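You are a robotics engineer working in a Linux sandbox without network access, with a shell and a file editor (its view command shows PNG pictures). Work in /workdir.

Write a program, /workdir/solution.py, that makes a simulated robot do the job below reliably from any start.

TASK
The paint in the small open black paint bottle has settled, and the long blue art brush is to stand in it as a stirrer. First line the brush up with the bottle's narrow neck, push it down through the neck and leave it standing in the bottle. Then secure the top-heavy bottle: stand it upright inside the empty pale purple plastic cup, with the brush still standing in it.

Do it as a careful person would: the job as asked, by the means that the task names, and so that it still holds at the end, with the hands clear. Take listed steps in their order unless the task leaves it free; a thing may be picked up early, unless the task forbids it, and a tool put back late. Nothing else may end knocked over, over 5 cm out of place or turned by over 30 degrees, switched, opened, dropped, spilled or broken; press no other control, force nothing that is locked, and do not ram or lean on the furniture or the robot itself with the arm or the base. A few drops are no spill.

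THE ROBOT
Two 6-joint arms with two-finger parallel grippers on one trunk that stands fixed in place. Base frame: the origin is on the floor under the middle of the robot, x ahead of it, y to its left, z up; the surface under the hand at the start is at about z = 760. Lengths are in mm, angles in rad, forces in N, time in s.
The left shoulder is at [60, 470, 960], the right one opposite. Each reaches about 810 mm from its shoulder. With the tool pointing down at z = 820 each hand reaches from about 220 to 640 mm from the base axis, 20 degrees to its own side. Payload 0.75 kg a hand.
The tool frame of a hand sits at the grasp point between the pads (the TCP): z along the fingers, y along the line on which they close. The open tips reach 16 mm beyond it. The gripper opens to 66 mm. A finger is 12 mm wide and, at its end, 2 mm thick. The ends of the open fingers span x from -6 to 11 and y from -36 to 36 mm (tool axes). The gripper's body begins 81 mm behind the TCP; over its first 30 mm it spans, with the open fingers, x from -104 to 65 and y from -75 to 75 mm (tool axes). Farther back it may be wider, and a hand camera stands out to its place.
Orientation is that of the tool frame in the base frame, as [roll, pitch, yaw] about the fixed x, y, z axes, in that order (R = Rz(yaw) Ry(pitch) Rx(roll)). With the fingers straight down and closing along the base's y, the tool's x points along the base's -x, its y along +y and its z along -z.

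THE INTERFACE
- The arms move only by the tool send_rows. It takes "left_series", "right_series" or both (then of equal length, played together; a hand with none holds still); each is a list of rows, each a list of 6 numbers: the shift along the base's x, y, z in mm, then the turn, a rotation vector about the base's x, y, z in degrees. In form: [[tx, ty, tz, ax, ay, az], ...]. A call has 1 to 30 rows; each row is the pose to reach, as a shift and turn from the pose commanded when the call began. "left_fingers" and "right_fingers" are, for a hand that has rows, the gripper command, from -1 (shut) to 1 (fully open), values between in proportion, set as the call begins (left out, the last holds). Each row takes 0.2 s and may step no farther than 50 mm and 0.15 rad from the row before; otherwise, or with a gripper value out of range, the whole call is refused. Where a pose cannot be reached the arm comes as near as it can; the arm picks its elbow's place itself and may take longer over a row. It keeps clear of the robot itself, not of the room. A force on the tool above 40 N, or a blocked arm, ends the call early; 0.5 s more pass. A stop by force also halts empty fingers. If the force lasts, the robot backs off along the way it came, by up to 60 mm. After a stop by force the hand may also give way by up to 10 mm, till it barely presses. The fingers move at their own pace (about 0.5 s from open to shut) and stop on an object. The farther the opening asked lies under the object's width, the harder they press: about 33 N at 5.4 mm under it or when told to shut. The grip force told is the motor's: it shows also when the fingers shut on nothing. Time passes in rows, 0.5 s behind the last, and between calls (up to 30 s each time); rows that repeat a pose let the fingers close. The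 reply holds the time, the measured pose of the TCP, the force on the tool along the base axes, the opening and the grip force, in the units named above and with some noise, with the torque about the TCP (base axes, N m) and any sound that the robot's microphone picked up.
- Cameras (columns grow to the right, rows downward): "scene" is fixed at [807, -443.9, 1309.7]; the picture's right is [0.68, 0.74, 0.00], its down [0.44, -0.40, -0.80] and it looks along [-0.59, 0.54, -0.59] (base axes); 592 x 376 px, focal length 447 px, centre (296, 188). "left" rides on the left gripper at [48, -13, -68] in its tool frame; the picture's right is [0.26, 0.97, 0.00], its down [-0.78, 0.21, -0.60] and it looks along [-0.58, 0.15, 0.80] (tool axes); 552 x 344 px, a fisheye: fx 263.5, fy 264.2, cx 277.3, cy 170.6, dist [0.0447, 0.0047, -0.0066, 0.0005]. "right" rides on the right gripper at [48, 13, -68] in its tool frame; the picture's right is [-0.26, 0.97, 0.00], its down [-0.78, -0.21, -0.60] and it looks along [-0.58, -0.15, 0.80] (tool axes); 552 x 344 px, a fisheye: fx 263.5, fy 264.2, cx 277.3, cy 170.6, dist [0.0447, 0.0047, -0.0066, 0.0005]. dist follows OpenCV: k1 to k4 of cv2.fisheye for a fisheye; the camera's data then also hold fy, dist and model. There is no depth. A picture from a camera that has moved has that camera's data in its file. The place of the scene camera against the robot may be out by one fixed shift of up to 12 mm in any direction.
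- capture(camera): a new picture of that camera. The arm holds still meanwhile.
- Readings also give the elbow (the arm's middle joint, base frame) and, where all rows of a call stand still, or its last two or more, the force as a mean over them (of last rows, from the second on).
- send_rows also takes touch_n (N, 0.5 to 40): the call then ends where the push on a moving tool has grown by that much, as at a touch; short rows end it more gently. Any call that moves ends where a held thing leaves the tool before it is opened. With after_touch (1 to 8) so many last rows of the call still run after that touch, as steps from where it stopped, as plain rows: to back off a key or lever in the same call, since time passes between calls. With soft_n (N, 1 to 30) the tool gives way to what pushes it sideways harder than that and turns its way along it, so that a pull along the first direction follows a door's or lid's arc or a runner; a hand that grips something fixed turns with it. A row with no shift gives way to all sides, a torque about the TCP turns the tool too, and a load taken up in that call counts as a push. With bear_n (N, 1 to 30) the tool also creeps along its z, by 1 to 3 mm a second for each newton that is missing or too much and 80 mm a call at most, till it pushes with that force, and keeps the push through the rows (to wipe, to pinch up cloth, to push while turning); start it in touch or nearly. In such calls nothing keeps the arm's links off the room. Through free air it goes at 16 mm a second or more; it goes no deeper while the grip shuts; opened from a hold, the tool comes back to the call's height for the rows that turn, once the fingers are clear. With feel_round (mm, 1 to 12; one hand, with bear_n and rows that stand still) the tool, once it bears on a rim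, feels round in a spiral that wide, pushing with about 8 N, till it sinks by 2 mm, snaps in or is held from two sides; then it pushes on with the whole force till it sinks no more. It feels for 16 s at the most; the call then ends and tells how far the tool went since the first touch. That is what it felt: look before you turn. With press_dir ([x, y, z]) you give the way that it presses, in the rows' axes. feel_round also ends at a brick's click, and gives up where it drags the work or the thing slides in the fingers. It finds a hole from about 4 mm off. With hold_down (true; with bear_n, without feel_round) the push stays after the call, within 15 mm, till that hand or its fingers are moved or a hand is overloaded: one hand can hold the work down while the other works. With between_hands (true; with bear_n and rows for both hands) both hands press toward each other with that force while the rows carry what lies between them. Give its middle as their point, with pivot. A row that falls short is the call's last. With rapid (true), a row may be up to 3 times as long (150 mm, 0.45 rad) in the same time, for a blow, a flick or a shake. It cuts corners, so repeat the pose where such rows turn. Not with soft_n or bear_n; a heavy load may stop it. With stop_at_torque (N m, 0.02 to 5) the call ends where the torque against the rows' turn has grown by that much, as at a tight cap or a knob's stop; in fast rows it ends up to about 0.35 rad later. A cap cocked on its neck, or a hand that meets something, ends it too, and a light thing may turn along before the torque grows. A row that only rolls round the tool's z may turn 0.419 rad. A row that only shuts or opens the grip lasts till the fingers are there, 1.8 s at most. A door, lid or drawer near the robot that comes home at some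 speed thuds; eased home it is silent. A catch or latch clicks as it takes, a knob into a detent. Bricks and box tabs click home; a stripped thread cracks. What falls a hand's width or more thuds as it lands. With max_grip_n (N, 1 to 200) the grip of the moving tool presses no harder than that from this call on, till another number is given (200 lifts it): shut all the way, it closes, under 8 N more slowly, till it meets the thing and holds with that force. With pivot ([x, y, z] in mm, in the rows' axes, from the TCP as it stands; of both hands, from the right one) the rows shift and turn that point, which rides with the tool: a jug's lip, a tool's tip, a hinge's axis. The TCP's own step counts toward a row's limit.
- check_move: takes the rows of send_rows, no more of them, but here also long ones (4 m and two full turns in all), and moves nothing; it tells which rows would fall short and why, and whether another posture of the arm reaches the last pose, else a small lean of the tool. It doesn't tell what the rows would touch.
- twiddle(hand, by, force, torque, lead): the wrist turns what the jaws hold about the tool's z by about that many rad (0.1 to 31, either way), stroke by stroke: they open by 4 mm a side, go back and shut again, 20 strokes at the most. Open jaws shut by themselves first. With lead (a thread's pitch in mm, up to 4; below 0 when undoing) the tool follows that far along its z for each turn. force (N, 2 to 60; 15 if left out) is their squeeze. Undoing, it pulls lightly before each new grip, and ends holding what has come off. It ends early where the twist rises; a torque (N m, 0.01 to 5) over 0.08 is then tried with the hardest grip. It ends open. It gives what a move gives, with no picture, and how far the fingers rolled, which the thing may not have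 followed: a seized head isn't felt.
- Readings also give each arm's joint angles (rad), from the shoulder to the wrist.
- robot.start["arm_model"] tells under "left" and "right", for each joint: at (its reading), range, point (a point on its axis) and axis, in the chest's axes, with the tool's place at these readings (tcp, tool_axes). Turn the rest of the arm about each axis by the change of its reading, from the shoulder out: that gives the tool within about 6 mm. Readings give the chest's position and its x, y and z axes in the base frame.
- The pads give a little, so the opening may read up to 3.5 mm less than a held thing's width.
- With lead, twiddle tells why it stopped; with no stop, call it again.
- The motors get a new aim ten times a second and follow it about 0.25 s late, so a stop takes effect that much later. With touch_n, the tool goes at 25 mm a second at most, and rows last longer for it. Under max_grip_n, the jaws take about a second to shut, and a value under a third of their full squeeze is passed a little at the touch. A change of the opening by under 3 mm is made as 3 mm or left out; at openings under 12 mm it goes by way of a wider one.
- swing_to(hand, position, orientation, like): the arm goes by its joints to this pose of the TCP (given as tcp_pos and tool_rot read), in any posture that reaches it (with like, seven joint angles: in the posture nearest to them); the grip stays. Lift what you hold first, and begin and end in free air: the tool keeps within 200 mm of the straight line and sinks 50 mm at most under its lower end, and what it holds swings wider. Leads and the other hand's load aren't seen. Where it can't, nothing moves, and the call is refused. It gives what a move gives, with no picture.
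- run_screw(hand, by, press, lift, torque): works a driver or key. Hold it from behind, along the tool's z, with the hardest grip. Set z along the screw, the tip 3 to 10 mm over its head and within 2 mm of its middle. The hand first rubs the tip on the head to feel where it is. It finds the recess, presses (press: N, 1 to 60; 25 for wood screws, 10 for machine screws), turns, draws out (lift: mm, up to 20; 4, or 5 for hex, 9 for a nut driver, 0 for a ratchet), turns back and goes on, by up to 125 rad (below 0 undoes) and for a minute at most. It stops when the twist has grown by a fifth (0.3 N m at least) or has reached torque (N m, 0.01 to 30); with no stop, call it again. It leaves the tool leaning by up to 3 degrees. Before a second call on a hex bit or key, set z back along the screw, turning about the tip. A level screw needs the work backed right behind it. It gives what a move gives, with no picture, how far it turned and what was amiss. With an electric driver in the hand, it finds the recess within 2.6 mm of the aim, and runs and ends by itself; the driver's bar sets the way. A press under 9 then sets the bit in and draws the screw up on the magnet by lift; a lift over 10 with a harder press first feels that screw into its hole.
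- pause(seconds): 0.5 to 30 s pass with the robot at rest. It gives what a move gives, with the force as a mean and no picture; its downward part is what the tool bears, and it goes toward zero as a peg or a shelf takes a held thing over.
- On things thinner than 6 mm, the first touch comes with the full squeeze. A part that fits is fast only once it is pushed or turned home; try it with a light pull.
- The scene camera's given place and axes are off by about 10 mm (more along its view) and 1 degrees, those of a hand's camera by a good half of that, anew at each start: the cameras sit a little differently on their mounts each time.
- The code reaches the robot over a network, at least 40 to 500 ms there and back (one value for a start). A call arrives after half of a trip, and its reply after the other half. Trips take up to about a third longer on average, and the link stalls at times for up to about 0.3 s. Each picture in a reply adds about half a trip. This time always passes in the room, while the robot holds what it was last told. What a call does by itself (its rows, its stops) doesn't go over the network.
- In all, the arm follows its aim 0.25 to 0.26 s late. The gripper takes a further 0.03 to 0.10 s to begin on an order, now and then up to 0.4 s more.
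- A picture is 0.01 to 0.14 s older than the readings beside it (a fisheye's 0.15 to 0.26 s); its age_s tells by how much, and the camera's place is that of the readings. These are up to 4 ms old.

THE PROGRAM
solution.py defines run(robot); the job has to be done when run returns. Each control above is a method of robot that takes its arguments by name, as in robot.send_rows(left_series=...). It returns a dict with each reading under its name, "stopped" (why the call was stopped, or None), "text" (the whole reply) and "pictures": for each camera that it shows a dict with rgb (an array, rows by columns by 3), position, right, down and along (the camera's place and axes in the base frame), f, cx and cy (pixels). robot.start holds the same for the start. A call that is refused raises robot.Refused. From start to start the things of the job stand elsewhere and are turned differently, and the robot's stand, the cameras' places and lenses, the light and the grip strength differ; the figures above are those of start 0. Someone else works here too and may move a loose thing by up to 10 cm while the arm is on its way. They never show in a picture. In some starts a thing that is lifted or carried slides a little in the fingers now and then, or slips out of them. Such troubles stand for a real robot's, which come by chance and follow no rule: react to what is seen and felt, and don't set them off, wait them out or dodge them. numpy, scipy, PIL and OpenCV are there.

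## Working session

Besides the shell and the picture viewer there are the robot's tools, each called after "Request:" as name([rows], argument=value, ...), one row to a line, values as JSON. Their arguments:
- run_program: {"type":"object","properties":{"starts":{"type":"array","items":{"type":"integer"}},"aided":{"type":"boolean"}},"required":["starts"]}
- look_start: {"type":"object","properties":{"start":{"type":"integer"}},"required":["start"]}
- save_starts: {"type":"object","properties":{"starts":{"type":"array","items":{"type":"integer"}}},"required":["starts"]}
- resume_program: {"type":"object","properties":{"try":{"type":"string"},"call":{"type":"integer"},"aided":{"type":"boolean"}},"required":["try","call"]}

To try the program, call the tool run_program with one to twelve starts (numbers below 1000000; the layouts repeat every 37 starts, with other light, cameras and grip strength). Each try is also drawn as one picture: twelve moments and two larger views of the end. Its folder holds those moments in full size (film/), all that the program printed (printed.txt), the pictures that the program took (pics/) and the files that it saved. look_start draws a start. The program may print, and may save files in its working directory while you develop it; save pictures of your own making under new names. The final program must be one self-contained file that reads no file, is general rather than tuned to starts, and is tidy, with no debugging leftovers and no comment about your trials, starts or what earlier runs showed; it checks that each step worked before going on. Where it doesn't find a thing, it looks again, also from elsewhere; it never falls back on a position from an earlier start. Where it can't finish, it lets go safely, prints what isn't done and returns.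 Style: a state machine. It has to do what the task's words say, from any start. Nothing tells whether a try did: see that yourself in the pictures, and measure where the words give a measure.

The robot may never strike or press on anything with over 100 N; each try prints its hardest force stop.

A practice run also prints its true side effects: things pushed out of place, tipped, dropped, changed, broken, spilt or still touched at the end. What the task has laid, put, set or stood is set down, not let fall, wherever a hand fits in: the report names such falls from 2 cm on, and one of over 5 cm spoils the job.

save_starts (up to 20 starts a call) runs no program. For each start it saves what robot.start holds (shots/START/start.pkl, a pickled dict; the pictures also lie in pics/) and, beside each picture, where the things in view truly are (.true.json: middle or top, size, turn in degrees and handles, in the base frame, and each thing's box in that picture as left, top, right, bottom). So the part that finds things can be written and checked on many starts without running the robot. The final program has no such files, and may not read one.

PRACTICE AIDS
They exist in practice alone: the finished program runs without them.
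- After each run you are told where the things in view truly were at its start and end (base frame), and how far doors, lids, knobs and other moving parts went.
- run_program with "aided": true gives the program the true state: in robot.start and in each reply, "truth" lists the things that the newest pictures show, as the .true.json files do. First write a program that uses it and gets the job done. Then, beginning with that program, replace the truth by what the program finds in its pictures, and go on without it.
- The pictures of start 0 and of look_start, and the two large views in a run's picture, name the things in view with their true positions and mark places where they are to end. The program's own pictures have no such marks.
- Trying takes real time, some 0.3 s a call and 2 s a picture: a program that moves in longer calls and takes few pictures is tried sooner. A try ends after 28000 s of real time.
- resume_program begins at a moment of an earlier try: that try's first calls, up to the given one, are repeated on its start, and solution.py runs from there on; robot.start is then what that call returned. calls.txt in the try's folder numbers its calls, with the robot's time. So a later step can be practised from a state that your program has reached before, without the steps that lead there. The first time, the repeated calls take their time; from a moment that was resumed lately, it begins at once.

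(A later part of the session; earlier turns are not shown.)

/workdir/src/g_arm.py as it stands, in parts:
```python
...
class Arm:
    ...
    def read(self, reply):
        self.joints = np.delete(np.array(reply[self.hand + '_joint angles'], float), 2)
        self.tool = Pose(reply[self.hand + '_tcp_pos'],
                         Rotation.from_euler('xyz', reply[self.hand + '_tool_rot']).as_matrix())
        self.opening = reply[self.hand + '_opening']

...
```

Request:
run_program(starts=[999,1000,1001,1002,1003,1004,1005,1006,1007,1008,1009,1010], aided=true)

```text
start 999: the program ran to its end; ended at 638 s after 382 calls; force stops 0; side effects: none; picture: runs/036_start999/film.png
truly, at the start (base frame, mm): art brush middle [449.0, -134.0, 765.0], turned -69.0 degrees; paint black top [450.0, 191.0, 764.0], turned 84.0 degrees; black paint bottle middle [450.0, 191.0, 808.0], turned 84.0 degrees; lilac cup top [413.0, 37.0, 764.0], turned -160.0 degrees; marker pen cap middle [342.0, 338.0, 877.0], turned 90.0 degrees; marker pen cap middle [327.0, 352.0, 877.0], turned 90.0 degrees; marker pen middle [342.0, 338.0, 827.0], turned 90.0 degrees; marker pen middle [327.0, 352.0, 827.0], turned 90.0 degrees; pen pot middle [350.0, 360.0, 809.0], turned 90.0 degrees; plastic cup middle [413.0, 37.0, 797.0], turned -160.0 degrees; ball of twine middle [480.0, 350.0, 795.0], turned 90.0 degrees; lid middle [520.0, 140.0, 768.0], turned 90.0 degrees; black lacing cord middle [560.0, -105.0, 761.0]; slop tub middle [370.0, 500.0, 817.0], turned 90.0 degrees; punch lever middle [593.0, -270.0, 826.0], turned to -0.0 degrees (shut 0.0, open 24.0); blank tag middle [660.0, 245.0, 761.0], turned 90.0 degrees
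truly, at the end (base frame, mm): art brush middle [408.0, 33.0, 880.0], turned 29.0 degrees; paint black top [411.0, 35.0, 768.0], turned 64.0 degrees; black paint bottle middle [411.0, 35.0, 812.0], turned 64.0 degrees; lilac cup top [413.0, 37.0, 764.0], turned -160.0 degrees; marker pen cap middle [327.0, 352.0, 877.0], turned 90.0 degrees; marker pen cap middle [342.0, 338.0, 877.0], turned 90.0 degrees; marker pen middle [342.0, 338.0, 827.0], turned 90.0 degrees; slop tub middle [370.0, 500.0, 817.0], turned 90.0 degrees; pen pot middle [350.0, 360.0, 809.0], turned 90.0 degrees; ball of twine middle [480.0, 350.0, 795.0], turned 90.0 degrees; lid middle [600.0, 470.0, 852.0], turned 90.0 degrees; lid middle [600.0, 540.0, 852.0], turned 90.0 degrees; grey paint bottle middle [600.0, 470.0, 808.0], turned 90.0 degrees; punch lever middle [593.0, -270.0, 826.0], turned to -0.0 degrees (shut 0.0, open 24.0); white paint bottle middle [600.0, 540.0, 808.0], turned 90.0 degrees
truly, parts that move: punch lever turns from 0 (shut) to 24 (open) degrees: -0 at the start, -0 to -0 on the way, -0 at the end; punch pin slides from 0 (shut) to 6 (open) mm: -0 at the start, -0 to -0 on the way, -0 at the end
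pick_brush: the brush is not where it was expected
pick_brush: the brush has slipped out of the fingers
The brush stands in the bottle, and the bottle stands in the cup.

start 1000: the program ran to its end; ended at 259 s after 183 calls; force stops 0; side effects: none; picture: runs/036_start1000/film.png
truly, at the start (base frame, mm): art brush middle [473.0, -234.0, 765.0], turned -80.0 degrees; paint black top [428.0, 118.0, 764.0], turned -64.0 degrees; black paint bottle middle [428.0, 118.0, 808.0], turned -64.0 degrees; lilac cup top [373.0, -53.0, 764.0], turned 140.0 degrees; plastic cup middle [373.0, -53.0, 797.0], turned 140.0 degrees; marker pen cap middle [342.0, 338.0, 877.0], turned 90.0 degrees; marker pen cap middle [327.0, 352.0, 877.0], turned 90.0 degrees; marker pen middle [342.0, 338.0, 827.0], turned 90.0 degrees; marker pen middle [327.0, 352.0, 827.0], turned 90.0 degrees; lid middle [520.0, 140.0, 768.0], turned 90.0 degrees; black lacing cord middle [560.0, -105.0, 761.0]; pen pot middle [350.0, 360.0, 809.0], turned 90.0 degrees; punch lever middle [593.0, -270.0, 826.0], turned to -0.0 degrees (shut 0.0, open 24.0); ball of twine middle [480.0, 350.0, 795.0], turned 90.0 degrees; awl middle [618.0, -142.0, 767.0], turned -93.0 degrees; mask cut-out middle [595.0, -5.0, 761.0], turned -180.0 degrees
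truly, at the end (base frame, mm): art brush middle [376.0, -55.0, 881.0], turned 115.0 degrees; paint black top [375.0, -53.0, 768.0], turned -39.0 degrees; black paint bottle middle [375.0, -53.0, 812.0], turned -39.0 degrees; lilac cup top [373.0, -53.0, 764.0], turned 140.0 degrees; marker pen cap middle [327.0, 352.0, 877.0], turned 90.0 degrees; marker pen cap middle [342.0, 338.0, 877.0], turned 90.0 degrees; marker pen middle [327.0, 352.0, 827.0], turned 90.0 degrees; marker pen middle [342.0, 338.0, 827.0], turned 90.0 degrees; slop tub middle [370.0, 500.0, 817.0], turned 90.0 degrees; pen pot middle [350.0, 360.0, 809.0], turned 90.0 degrees; ball of twine middle [480.0, 350.0, 795.0], turned 90.0 degrees; lid middle [600.0, 470.0, 852.0], turned 90.0 degrees; lid middle [600.0, 540.0, 852.0], turned 90.0 degrees; grey paint bottle middle [600.0, 470.0, 808.0], turned 90.0 degrees; punch lever middle [593.0, -270.0, 826.0], turned to -0.0 degrees (shut 0.0, open 24.0); white paint bottle middle [600.0, 540.0, 808.0], turned 90.0 degrees
truly, parts that move: punch lever turns from 0 (shut) to 24 (open) degrees: -0 at the start, -0 to -0 on the way, -0 at the end; punch pin slides from 0 (shut) to 6 (open) mm: -0 at the start, -0 to -0 on the way, -0 at the end
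The brush stands in the bottle, and the bottle stands in the cup.

start 1001: the program ran to its end; ended at 347 s after 240 calls; force stops 0; side effects: none; picture: runs/036_start1001/film.png
truly, at the start (base frame, mm): art brush middle [482.0, -193.0, 765.0], turned -96.0 degrees; paint black top [500.0, 195.0, 764.0], turned -114.0 degrees; black paint bottle middle [500.0, 195.0, 808.0], turned -114.0 degrees; lilac cup top [397.0, -4.0, 764.0], turned 114.0 degrees; marker pen cap middle [392.0, 388.0, 877.0], turned 90.0 degrees; marker pen cap middle [377.0, 402.0, 877.0], turned 90.0 degrees; marker pen middle [392.0, 388.0, 827.0], turned 90.0 degrees; marker pen middle [377.0, 402.0, 827.0], turned 90.0 degrees; pen pot middle [400.0, 410.0, 809.0], turned 90.0 degrees; ball of twine middle [530.0, 400.0, 795.0], turned 90.0 degrees; plastic cup middle [397.0, -4.0, 797.0], turned 114.0 degrees; lid middle [570.0, 190.0, 768.0], turned 90.0 degrees; slop tub middle [420.0, 550.0, 817.0], turned 90.0 degrees; blank tag middle [710.0, 295.0, 761.0], turned 90.0 degrees; lid middle [650.0, 520.0, 852.0], turned 90.0 degrees; mask cut-out middle [645.0, 45.0, 761.0], turned -180.0 degrees
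truly, at the end (base frame, mm): art brush middle [397.0, -6.0, 881.0], turned 6.0 degrees; paint black top [400.0, -5.0, 768.0], turned -123.0 degrees; black paint bottle middle [400.0, -5.0, 812.0], turned -123.0 degrees; lilac cup top [397.0, -4.0, 764.0], turned 114.0 degrees; marker pen cap middle [377.0, 402.0, 877.0], turned 90.0 degrees; marker pen cap middle [392.0, 388.0, 877.0], turned 90.0 degrees; marker pen middle [377.0, 402.0, 827.0], turned 90.0 degrees; marker pen middle [392.0, 388.0, 827.0], turned 90.0 degrees; pen pot middle [400.0, 410.0, 809.0], turned 90.0 degrees; slop tub middle [420.0, 550.0, 817.0], turned 90.0 degrees; ball of twine middle [530.0, 400.0, 795.0], turned 90.0 degrees; lid middle [650.0, 520.0, 852.0], turned 90.0 degrees
truly, parts that move: punch lever turns from 0 (shut) to 24 (open) degrees: -0 at the start, -0 to -0 on the way, -0 at the end; punch pin slides from 0 (shut) to 6 (open) mm: -0 at the start, -0 to -0 on the way, -0 at the end
The brush stands in the bottle, and the bottle stands in the cup.

start 1002: the program ran to its end; ended at 292 s after 186 calls; force stops 0; side effects: none; picture: runs/036_start1002/film.png
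truly, at the start (base frame, mm): art brush middle [368.0, -207.0, 765.0], turned 178.0 degrees; paint black top [382.0, 142.0, 764.0], turned 28.0 degrees; black paint bottle middle [382.0, 142.0, 808.0], turned 28.0 degrees; lilac cup top [298.0, 23.0, 764.0], turned 174.0 degrees; marker pen cap middle [342.0, 338.0, 877.0], turned 90.0 degrees; marker pen cap middle [327.0, 352.0, 877.0], turned 90.0 degrees; plastic cup middle [298.0, 23.0, 797.0], turned 174.0 degrees; marker pen middle [342.0, 338.0, 827.0], turned 90.0 degrees; marker pen middle [327.0, 352.0, 827.0], turned 90.0 degrees; pen pot middle [350.0, 360.0, 809.0], turned 90.0 degrees; ball of twine middle [480.0, 350.0, 795.0], turned 90.0 degrees; black lacing cord middle [560.0, -105.0, 761.0]; lid middle [520.0, 140.0, 768.0], turned 90.0 degrees; punch lever middle [593.0, -270.0, 826.0], turned to -0.0 degrees (shut 0.0, open 24.0); awl middle [618.0, -142.0, 767.0], turned -93.0 degrees; mask cut-out middle [595.0, -5.0, 761.0], turned -180.0 degrees
truly, at the end (base frame, mm): art brush middle [303.0, 25.0, 881.0], turned -29.0 degrees; paint black top [304.0, 23.0, 768.0], turned -20.0 degrees; black paint bottle middle [304.0, 23.0, 812.0], turned -20.0 degrees; lilac cup top [300.0, 23.0, 764.0], turned 174.0 degrees; marker pen cap middle [327.0, 352.0, 877.0], turned 90.0 degrees; marker pen cap middle [342.0, 338.0, 877.0], turned 90.0 degrees; marker pen middle [327.0, 352.0, 827.0], turned 90.0 degrees; marker pen middle [342.0, 338.0, 827.0], turned 90.0 degrees; slop tub middle [370.0, 500.0, 817.0], turned 90.0 degrees; pen pot middle [350.0, 360.0, 809.0], turned 90.0 degrees; ball of twine middle [480.0, 350.0, 795.0], turned 90.0 degrees; lid middle [600.0, 470.0, 852.0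], turned 90.0 degrees; lid middle [600.0, 540.0, 852.0], turned 90.0 degrees; grey paint bottle middle [600.0, 470.0, 808.0], turned 90.0 degrees; punch lever middle [593.0, -270.0, 826.0], turned to -0.0 degrees (shut 0.0, open 24.0); white paint bottle middle [600.0, 540.0, 808.0], turned 90.0 degrees
truly, parts that move: punch lever turns from 0 (shut) to 24 (open) degrees: -0 at the start, -0 to -0 on the way, -0 at the end; punch pin slides from 0 (shut) to 6 (open) mm: -0 at the start, -0 to -0 on the way, -0 at the end
The brush stands in the bottle, and the bottle stands in the cup.

start 1003: the program ran to its end; ended at 384 s after 296 calls; force stops 0; side effects: none; picture: runs/036_start1003/film.png
truly, at the start (base frame, mm): art brush middle [446.0, -58.0, 765.0], turned 122.0 degrees; paint black top [500.0, 181.0, 764.0], turned 29.0 degrees; black paint bottle middle [500.0, 181.0, 808.0], turned 29.0 degrees; lilac cup top [388.0, 142.0, 764.0], turned 141.0 degrees; marker pen cap middle [342.0, 438.0, 877.0], turned 90.0 degrees; marker pen cap middle [327.0, 452.0, 877.0], turned 90.0 degrees; marker pen middle [342.0, 438.0, 827.0], turned 90.0 degrees; marker pen middle [327.0, 452.0, 827.0], turned 90.0 degrees; plastic cup middle [388.0, 142.0, 797.0], turned 141.0 degrees; lid middle [520.0, 240.0, 768.0], turned 90.0 degrees; ball of twine middle [480.0, 450.0, 795.0], turned 90.0 degrees; pen pot middle [350.0, 460.0, 809.0], turned 90.0 degrees; punch lever middle [593.0, -170.0, 826.0], turned to -0.0 degrees (shut 0.0, open 24.0); black lacing cord middle [560.0, -5.0, 761.0]; blank tag middle [660.0, 345.0, 761.0], turned 90.0 degrees; awl middle [618.0, -42.0, 767.0], turned -93.0 degrees
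truly, at the end (base frame, mm): art brush middle [388.0, 141.0, 881.0], turned -36.0 degrees; paint black top [390.0, 139.0, 768.0], turned 8.0 degrees; black paint bottle middle [390.0, 139.0, 812.0], turned 8.0 degrees; lilac cup top [388.0, 142.0, 764.0], turned 141.0 degrees; marker pen cap middle [327.0, 452.0, 877.0], turned 90.0 degrees; marker pen cap middle [342.0, 438.0, 877.0], turned 90.0 degrees; marker pen middle [327.0, 452.0, 827.0], turned 90.0 degrees; marker pen middle [342.0, 438.0, 827.0], turned 90.0 degrees; pen pot middle [350.0, 460.0, 809.0], turned 90.0 degrees; slop tub middle [370.0, 600.0, 817.0], turned 90.0 degrees; ball of twine middle [480.0, 450.0, 795.0], turned 90.0 degrees; plastic cup middle [388.0, 142.0, 797.0], turned 141.0 degrees
truly, parts that move: punch lever turns from 0 (shut) to 24 (open) degrees: -0 at the start, -0 to -0 on the way, -0 at the end
pick_brush: the brush is not where it was expected
The brush stands in the bottle, and the bottle stands in the cup.

start 1004: the program ran to its end; ended at 335 s after 238 calls; force stops 0; side effects: none; picture: runs/036_start1004/film.png
truly, at the start (base frame, mm): art brush middle [499.0, -158.0, 765.0], turned -97.0 degrees; paint black top [451.0, 55.0, 764.0], turned -95.0 degrees; black paint bottle middle [451.0, 55.0, 808.0], turned -95.0 degrees; lilac cup top [387.0, -43.0, 764.0], turned -75.0 degrees; plastic cup middle [387.0, -43.0, 797.0], turned -75.0 degrees; punch lever middle [643.0, -220.0, 826.0], turned to -0.0 degrees (shut 0.0, open 24.0); black lacing cord middle [610.0, -55.0, 761.0]; lever punch middle [652.0, -220.0, 782.0], turned 90.0 degrees; marker pen cap middle [392.0, 388.0, 877.0], turned 90.0 degrees;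 marker pen cap middle [377.0, 402.0, 877.0], turned 90.0 degrees; awl middle [668.0, -92.0, 767.0], turned -93.0 degrees; marker pen middle [392.0, 388.0, 827.0], turned 90.0 degrees; marker pen middle [377.0, 402.0, 827.0], turned 90.0 degrees; cork piercing mat middle [645.0, -385.0, 764.0], turned 90.0 degrees; mask cut-out middle [645.0, 45.0, 761.0], turned -180.0 degrees; pen pot middle [400.0, 410.0, 809.0], turned 90.0 degrees
truly, at the end (base frame, mm): art brush middle [393.0, -46.0, 881.0], turned 71.0 degrees; paint black top [393.0, -44.0, 768.0], turned -93.0 degrees; black paint bottle middle [393.0, -44.0, 812.0], turned -93.0 degrees; lilac cup top [389.0, -43.0, 764.0], turned -74.0 degrees; marker pen cap middle [377.0, 402.0, 877.0], turned 90.0 degrees; marker pen cap middle [392.0, 388.0, 877.0], turned 90.0 degrees; marker pen middle [377.0, 402.0, 827.0], turned 90.0 degrees; marker pen middle [392.0, 388.0, 827.0], turned 90.0 degrees; pen pot middle [400.0, 410.0, 809.0], turned 90.0 degrees; slop tub middle [420.0, 550.0, 817.0], turned 90.0 degrees; ball of twine middle [530.0, 400.0, 795.0], turned 90.0 degrees
truly, parts that move: punch lever turns from 0 (shut) to 24 (open) degrees: -0 at the start, -0 to -0 on the way, -0 at the end; punch pin slides from 0 (shut) to 6 (open) mm: -0 at the start, -0 to -0 on the way, -0 at the end
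lift_bottle: the bottle has moved
The brush stands in the bottle, and the bottle stands in the cup.

start 1005: the program ran to its end; ended at 347 s after 247 calls; force stops 0; side effects: none; picture: runs/036_start1005/film.png
truly, at the start (base frame, mm): art brush middle [430.0, -120.0, 765.0], turned -119.0 degrees; paint black top [477.0, 57.0, 764.0], turned 175.0 degrees; black paint bottle middle [477.0, 57.0, 808.0], turned 175.0 degrees; lilac cup top [305.0, 86.0, 764.0], turned -160.0 degrees; punch lever middle [593.0, -170.0, 826.0], turned to -0.0 degrees (shut 0.0, open 24.0); marker pen cap middle [342.0, 438.0, 877.0], turned 90.0 degrees; plastic cup middle [305.0, 86.0, 797.0], turned -160.0 degrees; marker pen cap middle [327.0, 452.0, 877.0], turned 90.0 degrees; lever punch middle [602.0, -170.0, 782.0], turned 90.0 degrees; lid middle [520.0, 240.0, 768.0], turned 90.0 degrees; marker pen middle [342.0, 438.0, 827.0], turned 90.0 degrees; black lacing cord middle [560.0, -5.0, 761.0]; marker pen middle [327.0, 452.0, 827.0], turned 90.0 degrees; cork piercing mat middle [595.0, -335.0, 764.0], turned 90.0 degrees; pen pot middle [350.0, 460.0, 809.0], turned 90.0 degrees; awl middle [618.0, -42.0, 767.0], turned -93.0 degrees
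truly, at the end (base frame, mm): art brush middle [312.0, 82.0, 880.0], turned 172.0 degrees; paint black top [308.0, 83.0, 768.0], turned 177.0 degrees; black paint bottle middle [308.0, 83.0, 812.0], turned 177.0 degrees; lilac cup top [306.0, 86.0, 764.0], turned -160.0 degrees
truly, parts that move: punch lever turns from 0 (shut) to 24 (open) degrees: -0 at the start, -0 to -0 on the way, -0 at the end; punch pin slides from 0 (shut) to 6 (open) mm: -0 at the start, -0 to -0 on the way, -0 at the end
pick_brush: the brush is not where it was expected
The brush stands in the bottle, and the bottle stands in the cup.

start 1006: the program ran to its end; ended at 282 s after 179 calls; force stops 0; side effects: none; picture: runs/036_start1006/film.png
truly, at the start (base frame, mm): art brush middle [452.0, -194.0, 765.0], turned 88.0 degrees; paint black top [436.0, 97.0, 764.0], turned -83.0 degrees; black paint bottle middle [436.0, 97.0, 808.0], turned -83.0 degrees; lilac cup top [309.0, -53.0, 764.0], turned 6.0 degrees; plastic cup middle [309.0, -53.0, 797.0], turned 6.0 degrees; marker pen cap middle [342.0, 338.0, 877.0], turned 90.0 degrees; marker pen cap middle [327.0, 352.0, 877.0], turned 90.0 degrees; marker pen middle [342.0, 338.0, 827.0], turned 90.0 degrees; marker pen middle [327.0, 352.0, 827.0], turned 90.0 degrees; lid middle [520.0, 140.0, 768.0], turned 90.0 degrees; pen pot middle [350.0, 360.0, 809.0], turned 90.0 degrees; ball of twine middle [480.0, 350.0, 795.0], turned 90.0 degrees; black lacing cord middle [560.0, -105.0, 761.0]; punch lever middle [593.0, -270.0, 826.0], turned to -0.0 degrees (shut 0.0, open 24.0); awl middle [618.0, -142.0, 767.0], turned -93.0 degrees; mask cut-out middle [595.0, -5.0, 761.0], turned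 -180.0 degrees
truly, at the end (base frame, mm): art brush middle [311.0, -56.0, 880.0], turned 82.0 degrees; paint black top [311.0, -53.0, 768.0], turned -64.0 degrees; black paint bottle middle [311.0, -53.0, 812.0], turned -64.0 degrees; lilac cup top [309.0, -53.0, 764.0], turned 6.0 degrees; marker pen cap middle [327.0, 352.0, 877.0], turned 90.0 degrees; marker pen cap middle [342.0, 338.0, 877.0], turned 90.0 degrees; marker pen middle [327.0, 352.0, 827.0], turned 90.0 degrees; marker pen middle [342.0, 338.0, 827.0], turned 90.0 degrees; pen pot middle [350.0, 360.0, 809.0], turned 90.0 degrees; punch lever middle [593.0, -270.0, 826.0], turned to -0.0 degrees (shut 0.0, open 24.0)
truly, parts that move: punch lever turns from 0 (shut) to 24 (open) degrees: -0 at the start, -0 to -0 on the way, -0 at the end; punch pin slides from 0 (shut) to 6 (open) mm: -0 at the start, -0 to -0 on the way, -0 at the end
The brush stands in the bottle, and the bottle stands in the cup.

start 1007: the program ran to its end; ended at 259 s after 184 calls; force stops 0; side effects: none; picture: runs/036_start1007/film.png
truly, at the start (base frame, mm): art brush middle [490.0, -189.0, 765.0], turned -86.0 degrees; paint black top [424.0, 116.0, 764.0], turned -23.0 degrees; black paint bottle middle [424.0, 116.0, 808.0], turned -23.0 degrees; lilac cup top [351.0, -69.0, 764.0], turned 81.0 degrees; marker pen cap middle [342.0, 338.0, 877.0], turned 90.0 degrees; plastic cup middle [351.0, -69.0, 797.0], turned 81.0 degrees; marker pen cap middle [327.0, 352.0, 877.0], turned 90.0 degrees; marker pen middle [342.0, 338.0, 827.0], turned 90.0 degrees; marker pen middle [327.0, 352.0, 827.0], turned 90.0 degrees; pen pot middle [350.0, 360.0, 809.0], turned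 90.0 degrees; lid middle [520.0, 140.0, 768.0], turned 90.0 degrees; black lacing cord middle [560.0, -105.0, 761.0]; punch lever middle [593.0, -270.0, 826.0], turned to -0.0 degrees (shut 0.0, open 24.0); ball of twine middle [480.0, 350.0, 795.0], turned 90.0 degrees; awl middle [618.0, -142.0, 767.0], turned -93.0 degrees; mask cut-out middle [595.0, -5.0, 761.0], turned -180.0 degrees
truly, at the end (base frame, mm): art brush middle [352.0, -73.0, 879.0], turned 42.0 degrees; paint black top [355.0, -70.0, 768.0], turned -84.0 degrees; black paint bottle middle [355.0, -70.0, 812.0], turned -84.0 degrees; lilac cup top [351.0, -69.0, 764.0], turned 81.0 degrees; marker pen cap middle [327.0, 352.0, 877.0], turned 90.0 degrees; marker pen cap middle [342.0, 338.0, 877.0], turned 90.0 degrees; marker pen middle [342.0, 338.0, 827.0], turned 90.0 degrees; slop tub middle [370.0, 500.0, 817.0], turned 90.0 degrees; pen pot middle [350.0, 360.0, 809.0], turned 90.0 degrees; ball of twine middle [480.0, 350.0, 795.0], turned 90.0 degrees; lid middle [600.0, 470.0, 852.0], turned 90.0 degrees; lid middle [600.0, 540.0, 852.0], turned 90.0 degrees; grey paint bottle middle [600.0, 470.0, 808.0], turned 90.0 degrees; punch lever middle [593.0, -270.0, 826.0], turned to -0.0 degrees (shut 0.0, open 24.0); white paint bottle middle [600.0, 540.0, 808.0], turned 90.0 degrees
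truly, parts that move: punch lever turns from 0 (shut) to 24 (open) degrees: -0 at the start, -0 to -0 on the way, -0 at the end; punch pin slides from 0 (shut) to 6 (open) mm: -0 at the start, -0 to -0 on the way, -0 at the end
The brush stands in the bottle, and the bottle stands in the cup.

start 1008: the program ran to its end; ended at 393 s after 298 calls; force stops 0; side effects: none; picture: runs/036_start1008/film.png
truly, at the start (base frame, mm): art brush middle [351.0, -72.0, 765.0], turned 138.0 degrees; paint black top [480.0, 199.0, 764.0], turned -60.0 degrees; black paint bottle middle [480.0, 199.0, 808.0], turned -60.0 degrees; lilac cup top [327.0, 101.0, 764.0], turned -100.0 degrees; marker pen cap middle [342.0, 338.0, 877.0], turned 90.0 degrees; marker pen cap middle [327.0, 352.0, 877.0], turned 90.0 degrees; marker pen middle [342.0, 338.0, 827.0], turned 90.0 degrees; marker pen middle [327.0, 352.0, 827.0], turned 90.0 degrees; pen pot middle [350.0, 360.0, 809.0], turned 90.0 degrees; ball of twine middle [480.0, 350.0, 795.0], turned 90.0 degrees; plastic cup middle [327.0, 101.0, 797.0], turned -100.0 degrees; slop tub middle [370.0, 500.0, 817.0], turned 90.0 degrees; lid middle [600.0, 470.0, 852.0], turned 90.0 degrees; lid middle [520.0, 140.0, 768.0], turned 90.0 degrees; black lacing cord middle [560.0, -105.0, 761.0]; grey paint bottle middle [600.0, 470.0, 808.0], turned 90.0 degrees
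truly, at the end (base frame, mm): art brush middle [327.0, 103.0, 881.0], turned -66.0 degrees; paint black top [327.0, 102.0, 768.0], turned -98.0 degrees; black paint bottle middle [327.0, 102.0, 812.0], turned -98.0 degrees; lilac cup top [327.0, 101.0, 764.0], turned -100.0 degrees; marker pen cap middle [327.0, 352.0, 877.0], turned 90.0 degrees; marker pen cap middle [342.0, 338.0, 877.0], turned 90.0 degrees; marker pen middle [327.0, 352.0, 827.0], turned 90.0 degrees; marker pen middle [342.0, 338.0, 827.0], turned 90.0 degrees; slop tub middle [370.0, 500.0, 817.0], turned 90.0 degrees; pen pot middle [350.0, 360.0, 809.0], turned 90.0 degrees; ball of twine middle [480.0, 350.0, 795.0], turned 90.0 degrees; punch lever middle [593.0, -270.0, 826.0], turned to -0.0 degrees (shut 0.0, open 24.0)
truly, parts that move: punch lever turns from 0 (shut) to 24 (open) degrees: -0 at the start, -0 to -0 on the way, -0 at the end; punch pin slides from 0 (shut) to 6 (open) mm: -0 at the start, -0 to -0 on the way, -0 at the end
pick_brush: the brush is not where it was expected
The brush stands in the bottle, and the bottle stands in the cup.

start 1009: the program ran to its end; ended at 437 s after 264 calls; force stops 0; side effects: none; picture: runs/036_start1009/film.png
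truly, at the start (base frame, mm): art brush middle [421.0, -187.0, 765.0], turned -170.0 degrees; paint black top [441.0, 55.0, 764.0], turned -139.0 degrees; black paint bottle middle [441.0, 55.0, 808.0], turned -139.0 degrees; lilac cup top [416.0, -98.0, 764.0], turned -78.0 degrees; marker pen cap middle [342.0, 288.0, 877.0], turned 90.0 degrees; marker pen cap middle [327.0, 302.0, 877.0], turned 90.0 degrees; marker pen middle [342.0, 288.0, 827.0], turned 90.0 degrees; plastic cup middle [416.0, -98.0, 797.0], turned -78.0 degrees; marker pen middle [327.0, 302.0, 827.0], turned 90.0 degrees; pen pot middle [350.0, 310.0, 809.0], turned 90.0 degrees; ball of twine middle [480.0, 300.0, 795.0], turned 90.0 degrees; lid middle [520.0, 90.0, 768.0], turned 90.0 degrees; black lacing cord middle [560.0, -155.0, 761.0]; slop tub middle [370.0, 450.0, 817.0], turned 90.0 degrees; lid middle [600.0, 420.0, 852.0], turned 90.0 degrees; mask cut-out middle [595.0, -55.0, 761.0], turned -180.0 degrees
truly, at the end (base frame, mm): art brush middle [416.0, -104.0, 880.0], turned 138.0 degrees; paint black top [414.0, -102.0, 768.0], turned -142.0 degrees; black paint bottle middle [414.0, -102.0, 812.0], turned -142.0 degrees; lilac cup top [416.0, -98.0, 764.0], turned -78.0 degrees; marker pen cap middle [327.0, 302.0, 877.0], turned 90.0 degrees; marker pen cap middle [342.0, 288.0, 877.0], turned 90.0 degrees; ball of twine middle [480.0, 300.0, 795.0], turned 90.0 degrees; punch lever middle [593.0, -320.0, 826.0], turned to -0.0 degrees (shut 0.0, open 24.0)
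truly, parts that move: punch lever turns from 0 (shut) to 24 (open) degrees: -0 at the start, -0 to -0 on the way, -0 at the end; punch pin slides from 0 (shut) to 6 (open) mm: -0 at the start, -0 to -0 on the way, -0 at the end
carry_bottle: the bottle has slipped out of the fingers
The brush stands in the bottle, and the bottle stands in the cup.

start 1010: the program ran to its end; ended at 239 s after 173 calls; force stops 0; side effects: none; picture: runs/036_start1010/film.png
truly, at the start (base frame, mm): art brush middle [326.0, -157.0, 765.0], turned -104.0 degrees; paint black top [509.0, 65.0, 764.0], turned -111.0 degrees; black paint bottle middle [509.0, 65.0, 808.0], turned -111.0 degrees; lilac cup top [437.0, -107.0, 764.0], turned -16.0 degrees; plastic cup middle [437.0, -107.0, 797.0], turned -16.0 degrees; marker pen cap middle [342.0, 338.0, 877.0], turned 90.0 degrees; marker pen cap middle [327.0, 352.0, 877.0], turned 90.0 degrees; punch lever middle [593.0, -270.0, 826.0], turned to -0.0 degrees (shut 0.0, open 24.0); marker pen middle [342.0, 338.0, 827.0], turned 90.0 degrees; marker pen middle [327.0, 352.0, 827.0], turned 90.0 degrees; lid middle [520.0, 140.0, 768.0], turned 90.0 degrees; black lacing cord middle [560.0, -105.0, 761.0]; pen pot middle [350.0, 360.0, 809.0], turned 90.0 degrees; lever punch middle [602.0, -270.0, 782.0], turned 90.0 degrees; awl middle [618.0, -142.0, 767.0], turned -93.0 degrees; ball of twine middle [480.0, 350.0, 795.0], turned 90.0 degrees
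truly, at the end (base frame, mm): art brush middle [438.0, -107.0, 881.0], turned -43.0 degrees; paint black top [439.0, -109.0, 768.0], turned -142.0 degrees; black paint bottle middle [439.0, -109.0, 812.0], turned -142.0 degrees; lilac cup top [437.0, -107.0, 764.0], turned -16.0 degrees; marker pen cap middle [327.0, 352.0, 877.0], turned 90.0 degrees; marker pen cap middle [342.0, 338.0, 877.0], turned 90.0 degrees; marker pen middle [327.0, 352.0, 827.0], turned 90.0 degrees; marker pen middle [342.0, 338.0, 827.0], turned 90.0 degrees; slop tub middle [370.0, 500.0, 817.0], turned 90.0 degrees; pen pot middle [350.0, 360.0, 809.0], turned 90.0 degrees; ball of twine middle [480.0, 350.0, 795.0], turned 90.0 degrees; lid middle [600.0, 470.0, 852.0], turned 90.0 degrees; lid middle [600.0, 540.0, 852.0], turned 90.0 degrees; grey paint bottle middle [600.0, 470.0, 808.0], turned 90.0 degrees; punch lever middle [593.0, -270.0, 826.0], turned to -0.0 degrees (shut 0.0, open 24.0); white paint bottle middle [600.0, 540.0, 808.0], turned 90.0 degrees
truly, parts that move: punch lever turns from 0 (shut) to 24 (open) degrees: -0 at the start, -0 to -0 on the way, -0 at the end; punch pin slides from 0 (shut) to 6 (open) mm: -0 at the start, -0 to -0 on the way, -0 at the end
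The brush stands in the bottle, and the bottle stands in the cup.
```

```bash
cd /workdir
dev/w 036 | grep -v 'swing r' | cut -c1-150; dev/s 036_start1004 | sed -n '1,40p' | grep -A8 'lift_bottle' | head -20; grep -A14 '== lift_bottle' runs/036_start1004/debug.txt | head -16 | cut -c1-170
```

```text
#### 036_start1000
  pick_brush  [31] brush_pick 38 right [143.0, 0.21, 1.0, 0.0] 
   down -0.8  lift_bottle  [108] bottle_carry 126 right [1.57, 0.35, 2.09] 
   down 1.3
#### 036_start1001
  pick_brush  [31] brush_pick inf None 0 
  pick_brush  [31] bottle_shift 86 [454.9 119. 760. ] (22.0s)
   down 1.4  pick_brush  [93] brush_pick 29 right [156.0, 0.0, 1.0, -0.15] 
   down 5.0   down 0.1  lift_bottle  [169] bottle_carry 5 left [-0.87, 0.21, -1.05] 
   down -1.6
#### 036_start1002
  pick_brush  [31] brush_pick 12 right [156.0, 0.0, 1.0, -0.15] 
   down 6.5   down -1.7  lift_bottle  [106] bottle_carry 69 left [-0.52, 0.35, -1.4] 
   down -0.3
#### 036_start1003
  pick_brush  [31] brush_pick 212 right [156.0, 0.0, 1.0, 0.3] 
  pick_brush  [31] bottle_shift 134 [518. 88.1 760. ] (14.0s)
   down 2.2  pick_brush  [90] brush_pick 58 right [143.0, 0.0, 1.0, 0.3] 
  pick_brush  M4 [97] FAILED the brush is not where it was expected
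  pick_brush !! Setback the brush is not where it was expected
  pick_brush  [142] brush_pick 47 right [156.0, 0.0, -1.0, 0.15] 
   down 11.0   down -2.1  lift_bottle  [217] bottle_carry 16 left [-1.57, 0.35, -2.09] 
   down -0.7
#### 036_start1004
  pick_brush  [31] brush_pick 51 right [143.0, 0.0, 1.0, -0.15] 
   down -2.5  lift_bottle  [107] bottle_carry 11 left [-1.22, 0.35, -1.4] 
  lift_bottle !! Setback the bottle has moved
  lift_bottle  [171] bottle_carry 13 left [-1.75, 0.35, -1.75] 
   down 0.5
#### 036_start1005
  pick_brush  [31] brush_pick 21 right [143.0, 0.0, 1.0, 0.0] 
  pick_brush  M1 [38] FAILED the brush is not where it was expected
  pick_brush !! Setback the brush is not where it was expected
  pick_brush  [83] brush_pick 44 right [156.0, -0.26, 1.0, 0.15] 
   down -2.2   down -3.3  lift_bottle  [167] bottle_carry 17 left [-1.75, 0.35, -1.75] 
   down -3.2
#### 036_start1006
  pick_brush  [31] brush_pick 29 right [156.0, 0.21, 1.0, 0.15] 
   down 3.7   down -0.4  lift_bottle  [105] bottle_carry 34 left [-2.09, 0.35, -1.75] 
   down 1.4
#### 036_start1007
  pick_brush  [31] brush_pick 24 right [156.0, 0.0, 1.0, -0.15] 
   down 3.4   down -1.0  lift_bottle  [108] bottle_carry 43 left [-0.35, 0.35, -1.4] 
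   down -0.9
#### 036_start1008
  pick_brush  [31] brush_pick 352 right [170.0, 0.0, 1.0, 0.0] 
  pick_brush  [31] bottle_shift 154 [454.2 70.9 760. ] (7.8s)
   down -3.0  pick_brush  [96] brush_pick 3 right [143.0, 0.0, 1.0, 0.0] 
  pick_brush  M5 [103] FAILED the brush is not where it was expected
  pick_brush !! Setback the brush is not where it was expected
  pick_brush  [148] brush_pick 20 right [156.0, 0.0, -1.0, 0.0] 
   down -2.0   down -2.3  lift_bottle  [226] bottle_carry 14 right [1.4, 0.35, 1.57] 
   down -0.9
#### 036_start1009
  pick_brush  [31] brush_pick 46 right [156.0, 0.0, 1.0, 0.15] 
   down 0.5  check_brush  M7 [110, 113] bottle 0.40 brush 0.68 offset [ 1.6 -1.2 -3.3] tilt [ 0.8 -1.2]
  lift_bottle  [113] bottle_carry 29 left [-0.35, 0.35, -0.52] 
  carry_bottle !! Setback the bottle has slipped out of the fingers
   down 78.0  lift_bottle  [193] bottle_carry 35 left [-0.35, 0.35, -0.52] 
   down -0.8
#### 036_start1010
  pick_brush  [31] brush_pick 37 right [143.0, 0.0, 1.0, -0.15] 
   down 3.3   down -1.3  lift_bottle  [107] bottle_carry 25 left [-0.7, 0.21, -1.22] 
   down -1.0
#### 036_start999
  pick_brush  [31] brush_pick 94 right [143.0, 0.0, 1.0, -0.15] 
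  pick_brush  M1 [38] FAILED the brush is not where it was expected
  pick_brush !! Setback the brush is not where it was expected
  pick_brush  [83] brush_pick 164 left [130.0, 0.21, -1.0, -0.3] 
  pick_brush  [83] bottle_shift 226 [480. 188.5 760. ] (28.0s)
   down 9.9  pick_brush  TEXT 101 ['stopped in row 5 (left hand): the held thing left the tool; the commanded pose is now the measured one']
  pick_brush !! Setback the brush has slipped out of the fingers
  pick_brush  [160] brush_pick 264 right [130.0, 0.0, -1.0, -0.3] 
  pick_brush  [160] bottle_shift 271 [419. 165.4 760. ] (11.3s)
   down -0.5  pick_brush  [241] brush_pick 188 right [130.0, 0.0, -1.0, -0.3] 
  pick_brush  [241] bottle_shift 273 [427.8 127.3 760. ] (12.4s)
   down 4.1   down -1.1  lift_bottle  [315] bottle_carry 37 left [-0.17, 0.35, -0.7] 
   down -1.8
== lift_bottle call 107 t 148.6
 [107] bottle_carry 11 left [-1.22, 0.35, -1.4] 
!! Setback the bottle has moved
 [('bottle', [454.0, 51.0], 0.62), ('cup', [391.0, -46.0], 0.56), ('brush', [454.0, 51.0], 0.0)]
== check_brush call 163 t 226.0
 M8 [167, 171] bottle 0.88 brush 0.88 offset [1.5 2. 1. ] tilt [-1.7 -1.4]
 T [-2. -1. 69.] M [-1.9 -0.7 65.5] tilts 0 93
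== lift_bottle call 171 t 238.6
 [171] bottle_carry 13 left [-1.75, 0.35, -1.75] 
== carry_bottle call 182 t 256.2
 M12 [196, 200] cup 0.95 bottle 0.72 offset [-2.1 2.1 99.3] tilt [2.3 2.5]
 T [ 1. 5. 111.] M [ -0.2 4.2 110.7] tilts 0 5
 M13 [204, 208] cup 0.94 bottle 0.72 offset [ 0.7 -0.1 85.1] tilt [-0.4 -1. ]
 T [ 1. 0. 97.] M [ 0.4 -0.9 96.6] tilts 0 1
 [223] touch_down 0.5 
== check_end call 226 t 321.5
== lift_bottle call 107 t 148.6
  [107] bottle_carry 11 left [-1.22, 0.35, -1.4] 
  [108] swing r [132  60 138 120 -93 -66] at [ 358.1   98.9 1056. ] err [-1.1 -1.1 -3.9] 
  [109] swing r [ 39 -29 152  59  28  -1] at [ 462.4 -273.  1389.6] err [-5.3 -1.2  6.7] 
  [110] swing r [ 17 -37 178   0 173  17] at [ 299.7 -429.4 1113.9] err [-0.3  0.6  3.9] 
  [112] set_fingers l 50.0 -> 49.6 
  [113] swing l [ 44   9 164 108 139 139] at [ 354.3  142.9 1110.2] err [0.5 0.1 1.8] 
  [114] swing l [ 24  -5 161 -56 -44  91] at [ 556.2  299.9 1338.7] err [-1.9  0.1 -0.1] 
  [115] swing l [  48   38  214 -119  -68   67] at [424.9 147.6 877.6] err [ 2.4 -0.3  3.3] 
  M7 [117] bottle [413.1  39.1 760. ] sup 0.92 hand err [1.2 0.4 4.8] [-3.2  1.5  0.3]
!! Setback the bottle has moved
== recover call 117 t 167.1
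  [118] set_fingers r 66.1 -> 66.1 
  [119] set_fingers l 49.6 -> 49.6 
== survey call 119 t 170.9
--
```

```bash
cd /workdir && grep -A12 '== carry_bottle call' runs/036_start1009/debug.txt | head -24 | cut -c1-170; grep -B6 '== carry_bottle call' runs/036_start1009/debug.txt | head -7 | cut -c1-170;  grep -E "^   \[\(|hand err" runs/036_start1004/debug.txt | cut -c1-170; grep -E "^   \[\(" runs/036_start999/debug.txt
```

```text
== carry_bottle call 130 t 215.8
!! Setback the bottle has slipped out of the fingers
== recover call 133 t 221.6
== push_brush_back call 133 t 221.6
  [134] move l to [448.7  78.1 932.7] err [-0.5 -0.2  1.1] 
  [135] move l to [448.7  78.1 925.8] err [1.  0.2 7. ] 
  [136] touch_down 78.0 
  [137] set_fingers l 50.0 -> 50.4 
  [138] move l to [386.9 100.7 956.3] err [-0.2  1.   0.9] 
== recover call 139 t 232.4
  [140] set_fingers r 66.0 -> 66.0 
  [141] set_fingers l 50.4 -> 50.4 
== survey call 141 t 235.9
--
== carry_bottle call 207 t 340.4
  [211] move l to [463.2  70.8 954.6] err [ 0.5 -0.7  0.3] 
  [217] move l to [418.7 -79.8 954.6] err [-0.6  0.1 -2.7] 
  [219] set_fingers r 66.0 -> 65.8 
  [219] viewpoints True 
  [220] swing r [ 76  -5 225  13  43 -22] at [ 333.6 -195.8  915.8] err [1.7 0.1 2.5] 
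  [223] swing r [ 32  11 196  40  88 -75] at [ 417.7 -285.5  922.2] err [-0.2  0.4  1. ] 
  [224] swing r [  36   59  129   52  139 -187] at [ 483.  -211.1  912.4] err [ 1.7 -2.2 -0.9] 
  M17 [222, 226] cup [418.4 -99.  760. ] sup 0.92 bottle [409.5 -86.5 858.7] sup 0.65 offset [-8.9 12.5 98.7] tilt [ 0.8 -2.3]
      true centre diff [ -8.  10. 111.] measured [ -8.2  10.6 110.2] tilts 0 2
  [123] move l to [449.7  79.3 855.6] err [1.1 0.9 1. ] 
  M10 [125] bottle [447.7  76.1 760. ] sup 0.57 hand err [0.  0.  1.3] [-0.2 -0.1  0. ]
  [126] move l to [446.2  77.3 854.3] err [1.5 1.4 0.7] 
  [127] move l to [446.2  77.3 854.3] err [0.2 0.2 0.3] 
  M11 [129] bottle [448.8  75.5 760. ] sup 0.65 hand err [-0.   0.  -0.7] [ 0.4 -0.1 -0. ]
  [130] set_fingers l 0.0 -> 17.3 
== carry_bottle call 130 t 215.8
   [('bottle', [457.0, 54.0], 0.77), ('cup', [394.0, -43.0], 0.62), ('brush', [493.0, -270.0], 0.8)]
  M0 [35] brush [ 493.1 -267.1  764.7] sup 1.01 hand err [ 0.2 -0.1  8. ] [ 0.7 -0.3 -0.2]
  M1 [38] brush [ 498.4 -266.3  764.7] sup 0.99 hand err [-0.  -0.  -0.6] [-0.2  0.  -0. ]
  M2 [41] brush [ 497.2 -268.3  764.7] sup 0.97 hand err [ 0.   0.  -2.4] [0.1 0.  0. ]
  M7 [117] bottle [413.1  39.1 760. ] sup 0.92 hand err [1.2 0.4 4.8] [-3.2  1.5  0.3]
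   [('bottle', [454.0, 51.0], 0.62), ('cup', [391.0, -46.0], 0.56), ('brush', [454.0, 51.0], 0.0)]
  M9 [175] bottle [424.4  52.4 760. ] sup 0.93 hand err [ 0.8 -0.  17. ] [-5.   1.6  0.2]
  M10 [178] bottle [423.2  43.4 760. ] sup 0.75 hand err [ 0.  0. -1.] [ 0.4 -0.2 -0. ]
  M11 [181] bottle [426.7  46.2 760. ] sup 0.69 hand err [-0.  -0.   0.1] [ 0.5  0.8 -0. ]
   [('bottle', [445.0, 184.0], 0.87), ('cup', [408.0, 32.0], 0.77), ('brush', [484.0, -241.0], 0.76)]
   [('bottle', [445.0, 189.0], 0.88), ('cup', [407.0, 36.0], 0.82), ('brush', [441.0, -164.0], 0.68)]
   [('bottle', [446.0, 188.0], 0.54), ('cup', [407.0, 36.0], 0.75), ('brush', [451.0, -150.0], 0.76)]
   [('bottle', [422.0, 162.0], 0.63), ('cup', [407.0, 35.0], 0.8), ('brush', [451.0, -151.0], 0.62)]
```

View /workdir/runs/036_start999/film.png

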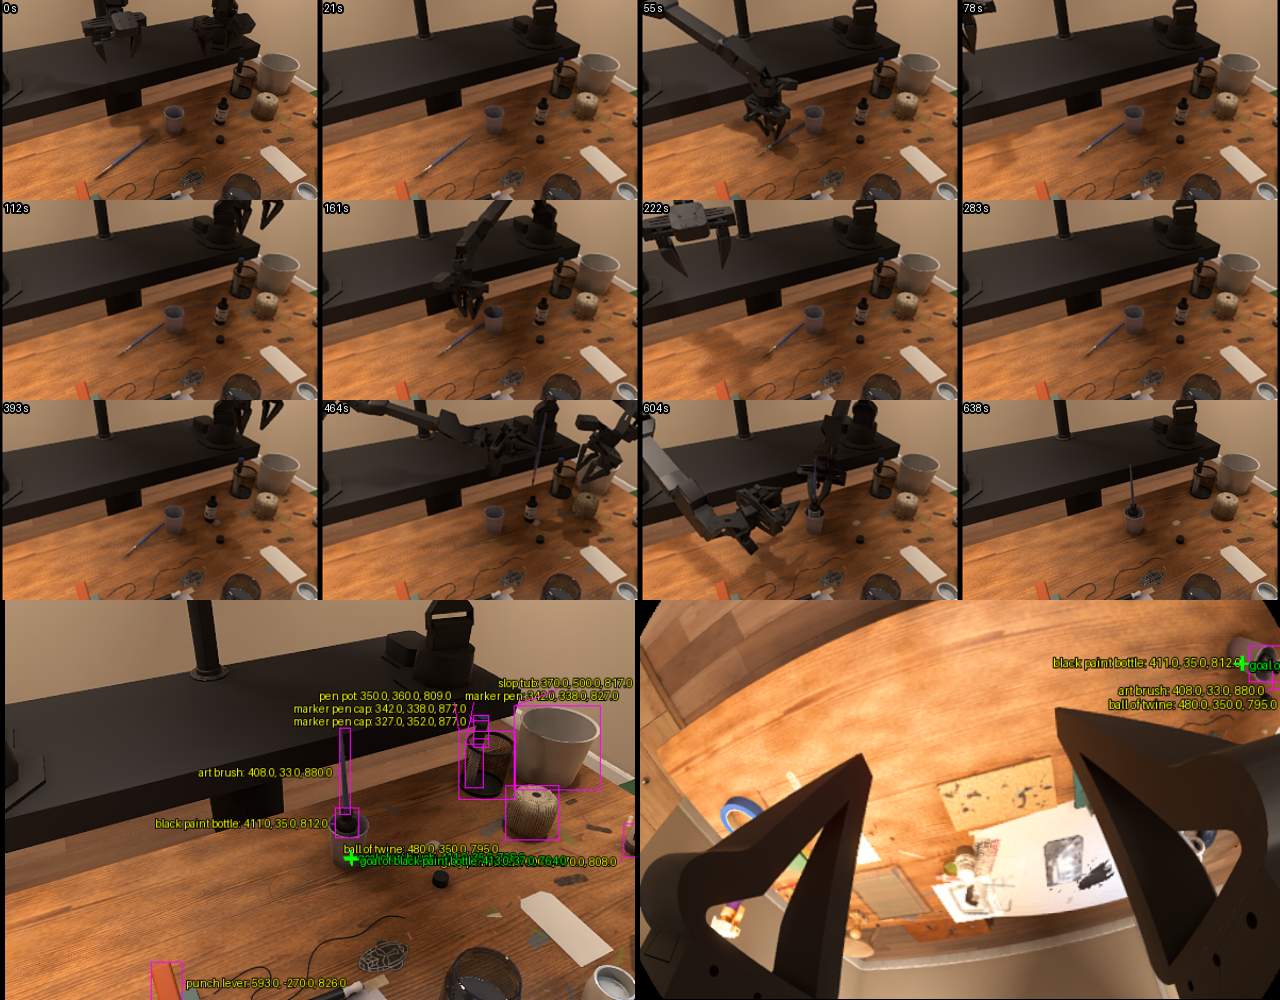

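```bash
cd /workdir && ls runs/036_start1009 | head -30 | tr '\n' ' '; ls runs/036_start1009/film; sed -n '128,140p' runs/036_start1009/calls.txt | cut -c1-260; cat runs/036_start1009/printed.txt
```

```text
calls.txt debug.txt film film.png log.pkl pics printed.txt room.npy roomviews.pkl solution.py state_0.pkl state_109.pkl state_113.pkl state_130.pkl state_133.pkl state_139.pkl state_141.pkl state_185.pkl state_193.pkl state_207.pkl state_234.pkl state_252.pkl state_257.pkl state_31.pkl state_54.pkl state_84.pkl 00_0s.png
01_22s.png
02_46s.png
03_71s.png
04_94s.png
05_117s.png
06_151s.png
07_190s.png
08_239s.png
09_299s.png
10_357s.png
11_437s.png
128 212.8 s send_rows
129 213.2 s capture
130 215.8 s send_rows
131 217.7 s send_rows
132 219.6 s send_rows
133 221.6 s send_rows
134 223.4 s send_rows
135 225.1 s send_rows
136 226.4 s send_rows
137 228.6 s send_rows
138 231.1 s send_rows
139 232.4 s send_rows
140 234.2 s send_rows
carry_bottle: the bottle has slipped out of the fingers
The brush stands in the bottle, and the bottle stands in the cup.
```

```bash
cd /workdir && for d in runs/02[345]_* runs/03[56]_*; do python - $d <<'E'
import sys,re
L=open(sys.argv[1]+'/debug.txt').read().split('\n'); out=[]; st=''
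for i,l in enumerate(L):
    if l.startswith('=='): st=l.split()[1]
    m=re.search(r'set_fingers (\w) 0.0 -> ([\d.]+)',l)
    if m and st in('lift_bottle','shift_bottle'):
        slip=any('slipped' in x for x in L[i:i+4])
        out.append(m[1]+m[2]+('*' if slip else ''))
print(sys.argv[1][5:].replace('_start',':'),*out,end=' | ')
E
done; echo
```

```text
023:0 l16.4 | 023:14 l17.7 | 023:16 l16.3 | 023:26 r16.7 | 024:1 l17.0 | 024:11 l17.7 | 024:4 l17.0 l17.3 | 024:6 l17.5 | 024:8 l16.4* l17.1 | 024:9 l16.6 l17.0 | 025:13 r17.0 | 025:15 r17.2* r17.2* r17.6* r15.2* r17.2 | 025:17 l17.1 | 025:18 r17.0 | 025:19 l16.2 | 025:2 l16.8 l16.2 | 025:4 l17.0 l17.0 | 025:7 r17.2 | 035:22 l17.9 | 035:23 r17.0 | 035:24 l16.3* l17.2 | 035:27 l16.5 | 035:28 r17.0 | 035:29 r17.5 | 035:31 r17.0 | 035:32 l17.2 | 035:33 l17.0 | 035:34 l17.4 | 035:35 r17.2 | 035:36 r17.2 | 036:1000 r17.2 | 036:1001 l17.0 l15.4 | 036:1002 l15.5 | 036:1003 l17.2 l17.1 | 036:1004 l15.7 | 036:1005 l17.4 | 036:1006 l17.8 | 036:1007 l16.7 | 036:1008 l17.5 r15.5 | 036:1009 l17.3* l14.2 | 036:1010 l16.9 | 036:999 l16.8 l16.7 | 
```

```bash
cd /workdir && cat > solution.py <<'E'
def run(robot):
    print('opening', robot.start['left_opening'], robot.start['left_tcp_pos'], robot.start['left_grasp_force'])
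    r = robot.capture(camera='scene')
    print([(t['name'], t.get('centre'), t.get('tilt')) for t in r['truth'] if t['name'] in ('black paint bottle', 'art brush')])
E
```

```text
(no output)
```

Request:
resume_program(try="036_start1009", call=132, aided=true)

```text
start 1009: the program ran to its end; ended at 219 s after 1 calls; force stops 0; side effects: paint black is still touched; picture: runs/037_start1009/film.png
truly, at the start (base frame, mm): art brush middle [421.0, -187.0, 765.0], turned -170.0 degrees; paint black top [441.0, 55.0, 764.0], turned -139.0 degrees; black paint bottle middle [441.0, 55.0, 808.0], turned -139.0 degrees; lilac cup top [416.0, -98.0, 764.0], turned -78.0 degrees; marker pen cap middle [342.0, 288.0, 877.0], turned 90.0 degrees; marker pen cap middle [327.0, 302.0, 877.0], turned 90.0 degrees; marker pen middle [342.0, 288.0, 827.0], turned 90.0 degrees; plastic cup middle [416.0, -98.0, 797.0], turned -78.0 degrees; marker pen middle [327.0, 302.0, 827.0], turned 90.0 degrees; pen pot middle [350.0, 310.0, 809.0], turned 90.0 degrees; ball of twine middle [480.0, 300.0, 795.0], turned 90.0 degrees; lid middle [520.0, 90.0, 768.0], turned 90.0 degrees; black lacing cord middle [560.0, -155.0, 761.0]; slop tub middle [370.0, 450.0, 817.0], turned 90.0 degrees; lid middle [600.0, 420.0, 852.0], turned 90.0 degrees; mask cut-out middle [595.0, -55.0, 761.0], turned -180.0 degrees
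truly, at the end (base frame, mm): art brush middle [443.0, 57.0, 933.0], turned -39.0 degrees; paint black top [443.0, 55.0, 820.0], turned -139.0 degrees; black paint bottle middle [443.0, 56.0, 864.0], turned -139.0 degrees; lilac cup top [416.0, -98.0, 764.0], turned -78.0 degrees; lid middle [520.0, 90.0, 768.0], turned 90.0 degrees; plastic cup middle [416.0, -98.0, 797.0], turned -78.0 degrees; mask cut-out middle [595.0, -55.0, 761.0], turned -180.0 degrees; marker pen cap middle [342.0, 288.0, 877.0], turned 90.0 degrees; marker pen middle [342.0, 288.0, 827.0], turned 90.0 degrees; marker pen cap middle [327.0, 302.0, 877.0], turned 90.0 degrees; ball of twine middle [480.0, 300.0, 795.0], turned 90.0 degrees; marker pen middle [327.0, 302.0, 827.0], turned 90.0 degrees; black lacing cord middle [560.0, -155.0, 761.0]; pen pot middle [350.0, 310.0, 809.0], turned 90.0 degrees; blank tag middle [660.0, 195.0, 761.0], turned 90.0 degrees; rinse jar middle [720.0, -16.0, 813.0], turned 90.0 degrees
truly, parts that move: punch lever turns from 0 (shut) to 24 (open) degrees: -0 at the start, -0 to -0 on the way, -0 at the end
opening 17.2 [447.4, 77.5, 908.9] 32.8
[('art brush', [443.0, 57.0, 932.0], 90), ('black paint bottle', [443.0, 56.0, 864.0], 1)]
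```

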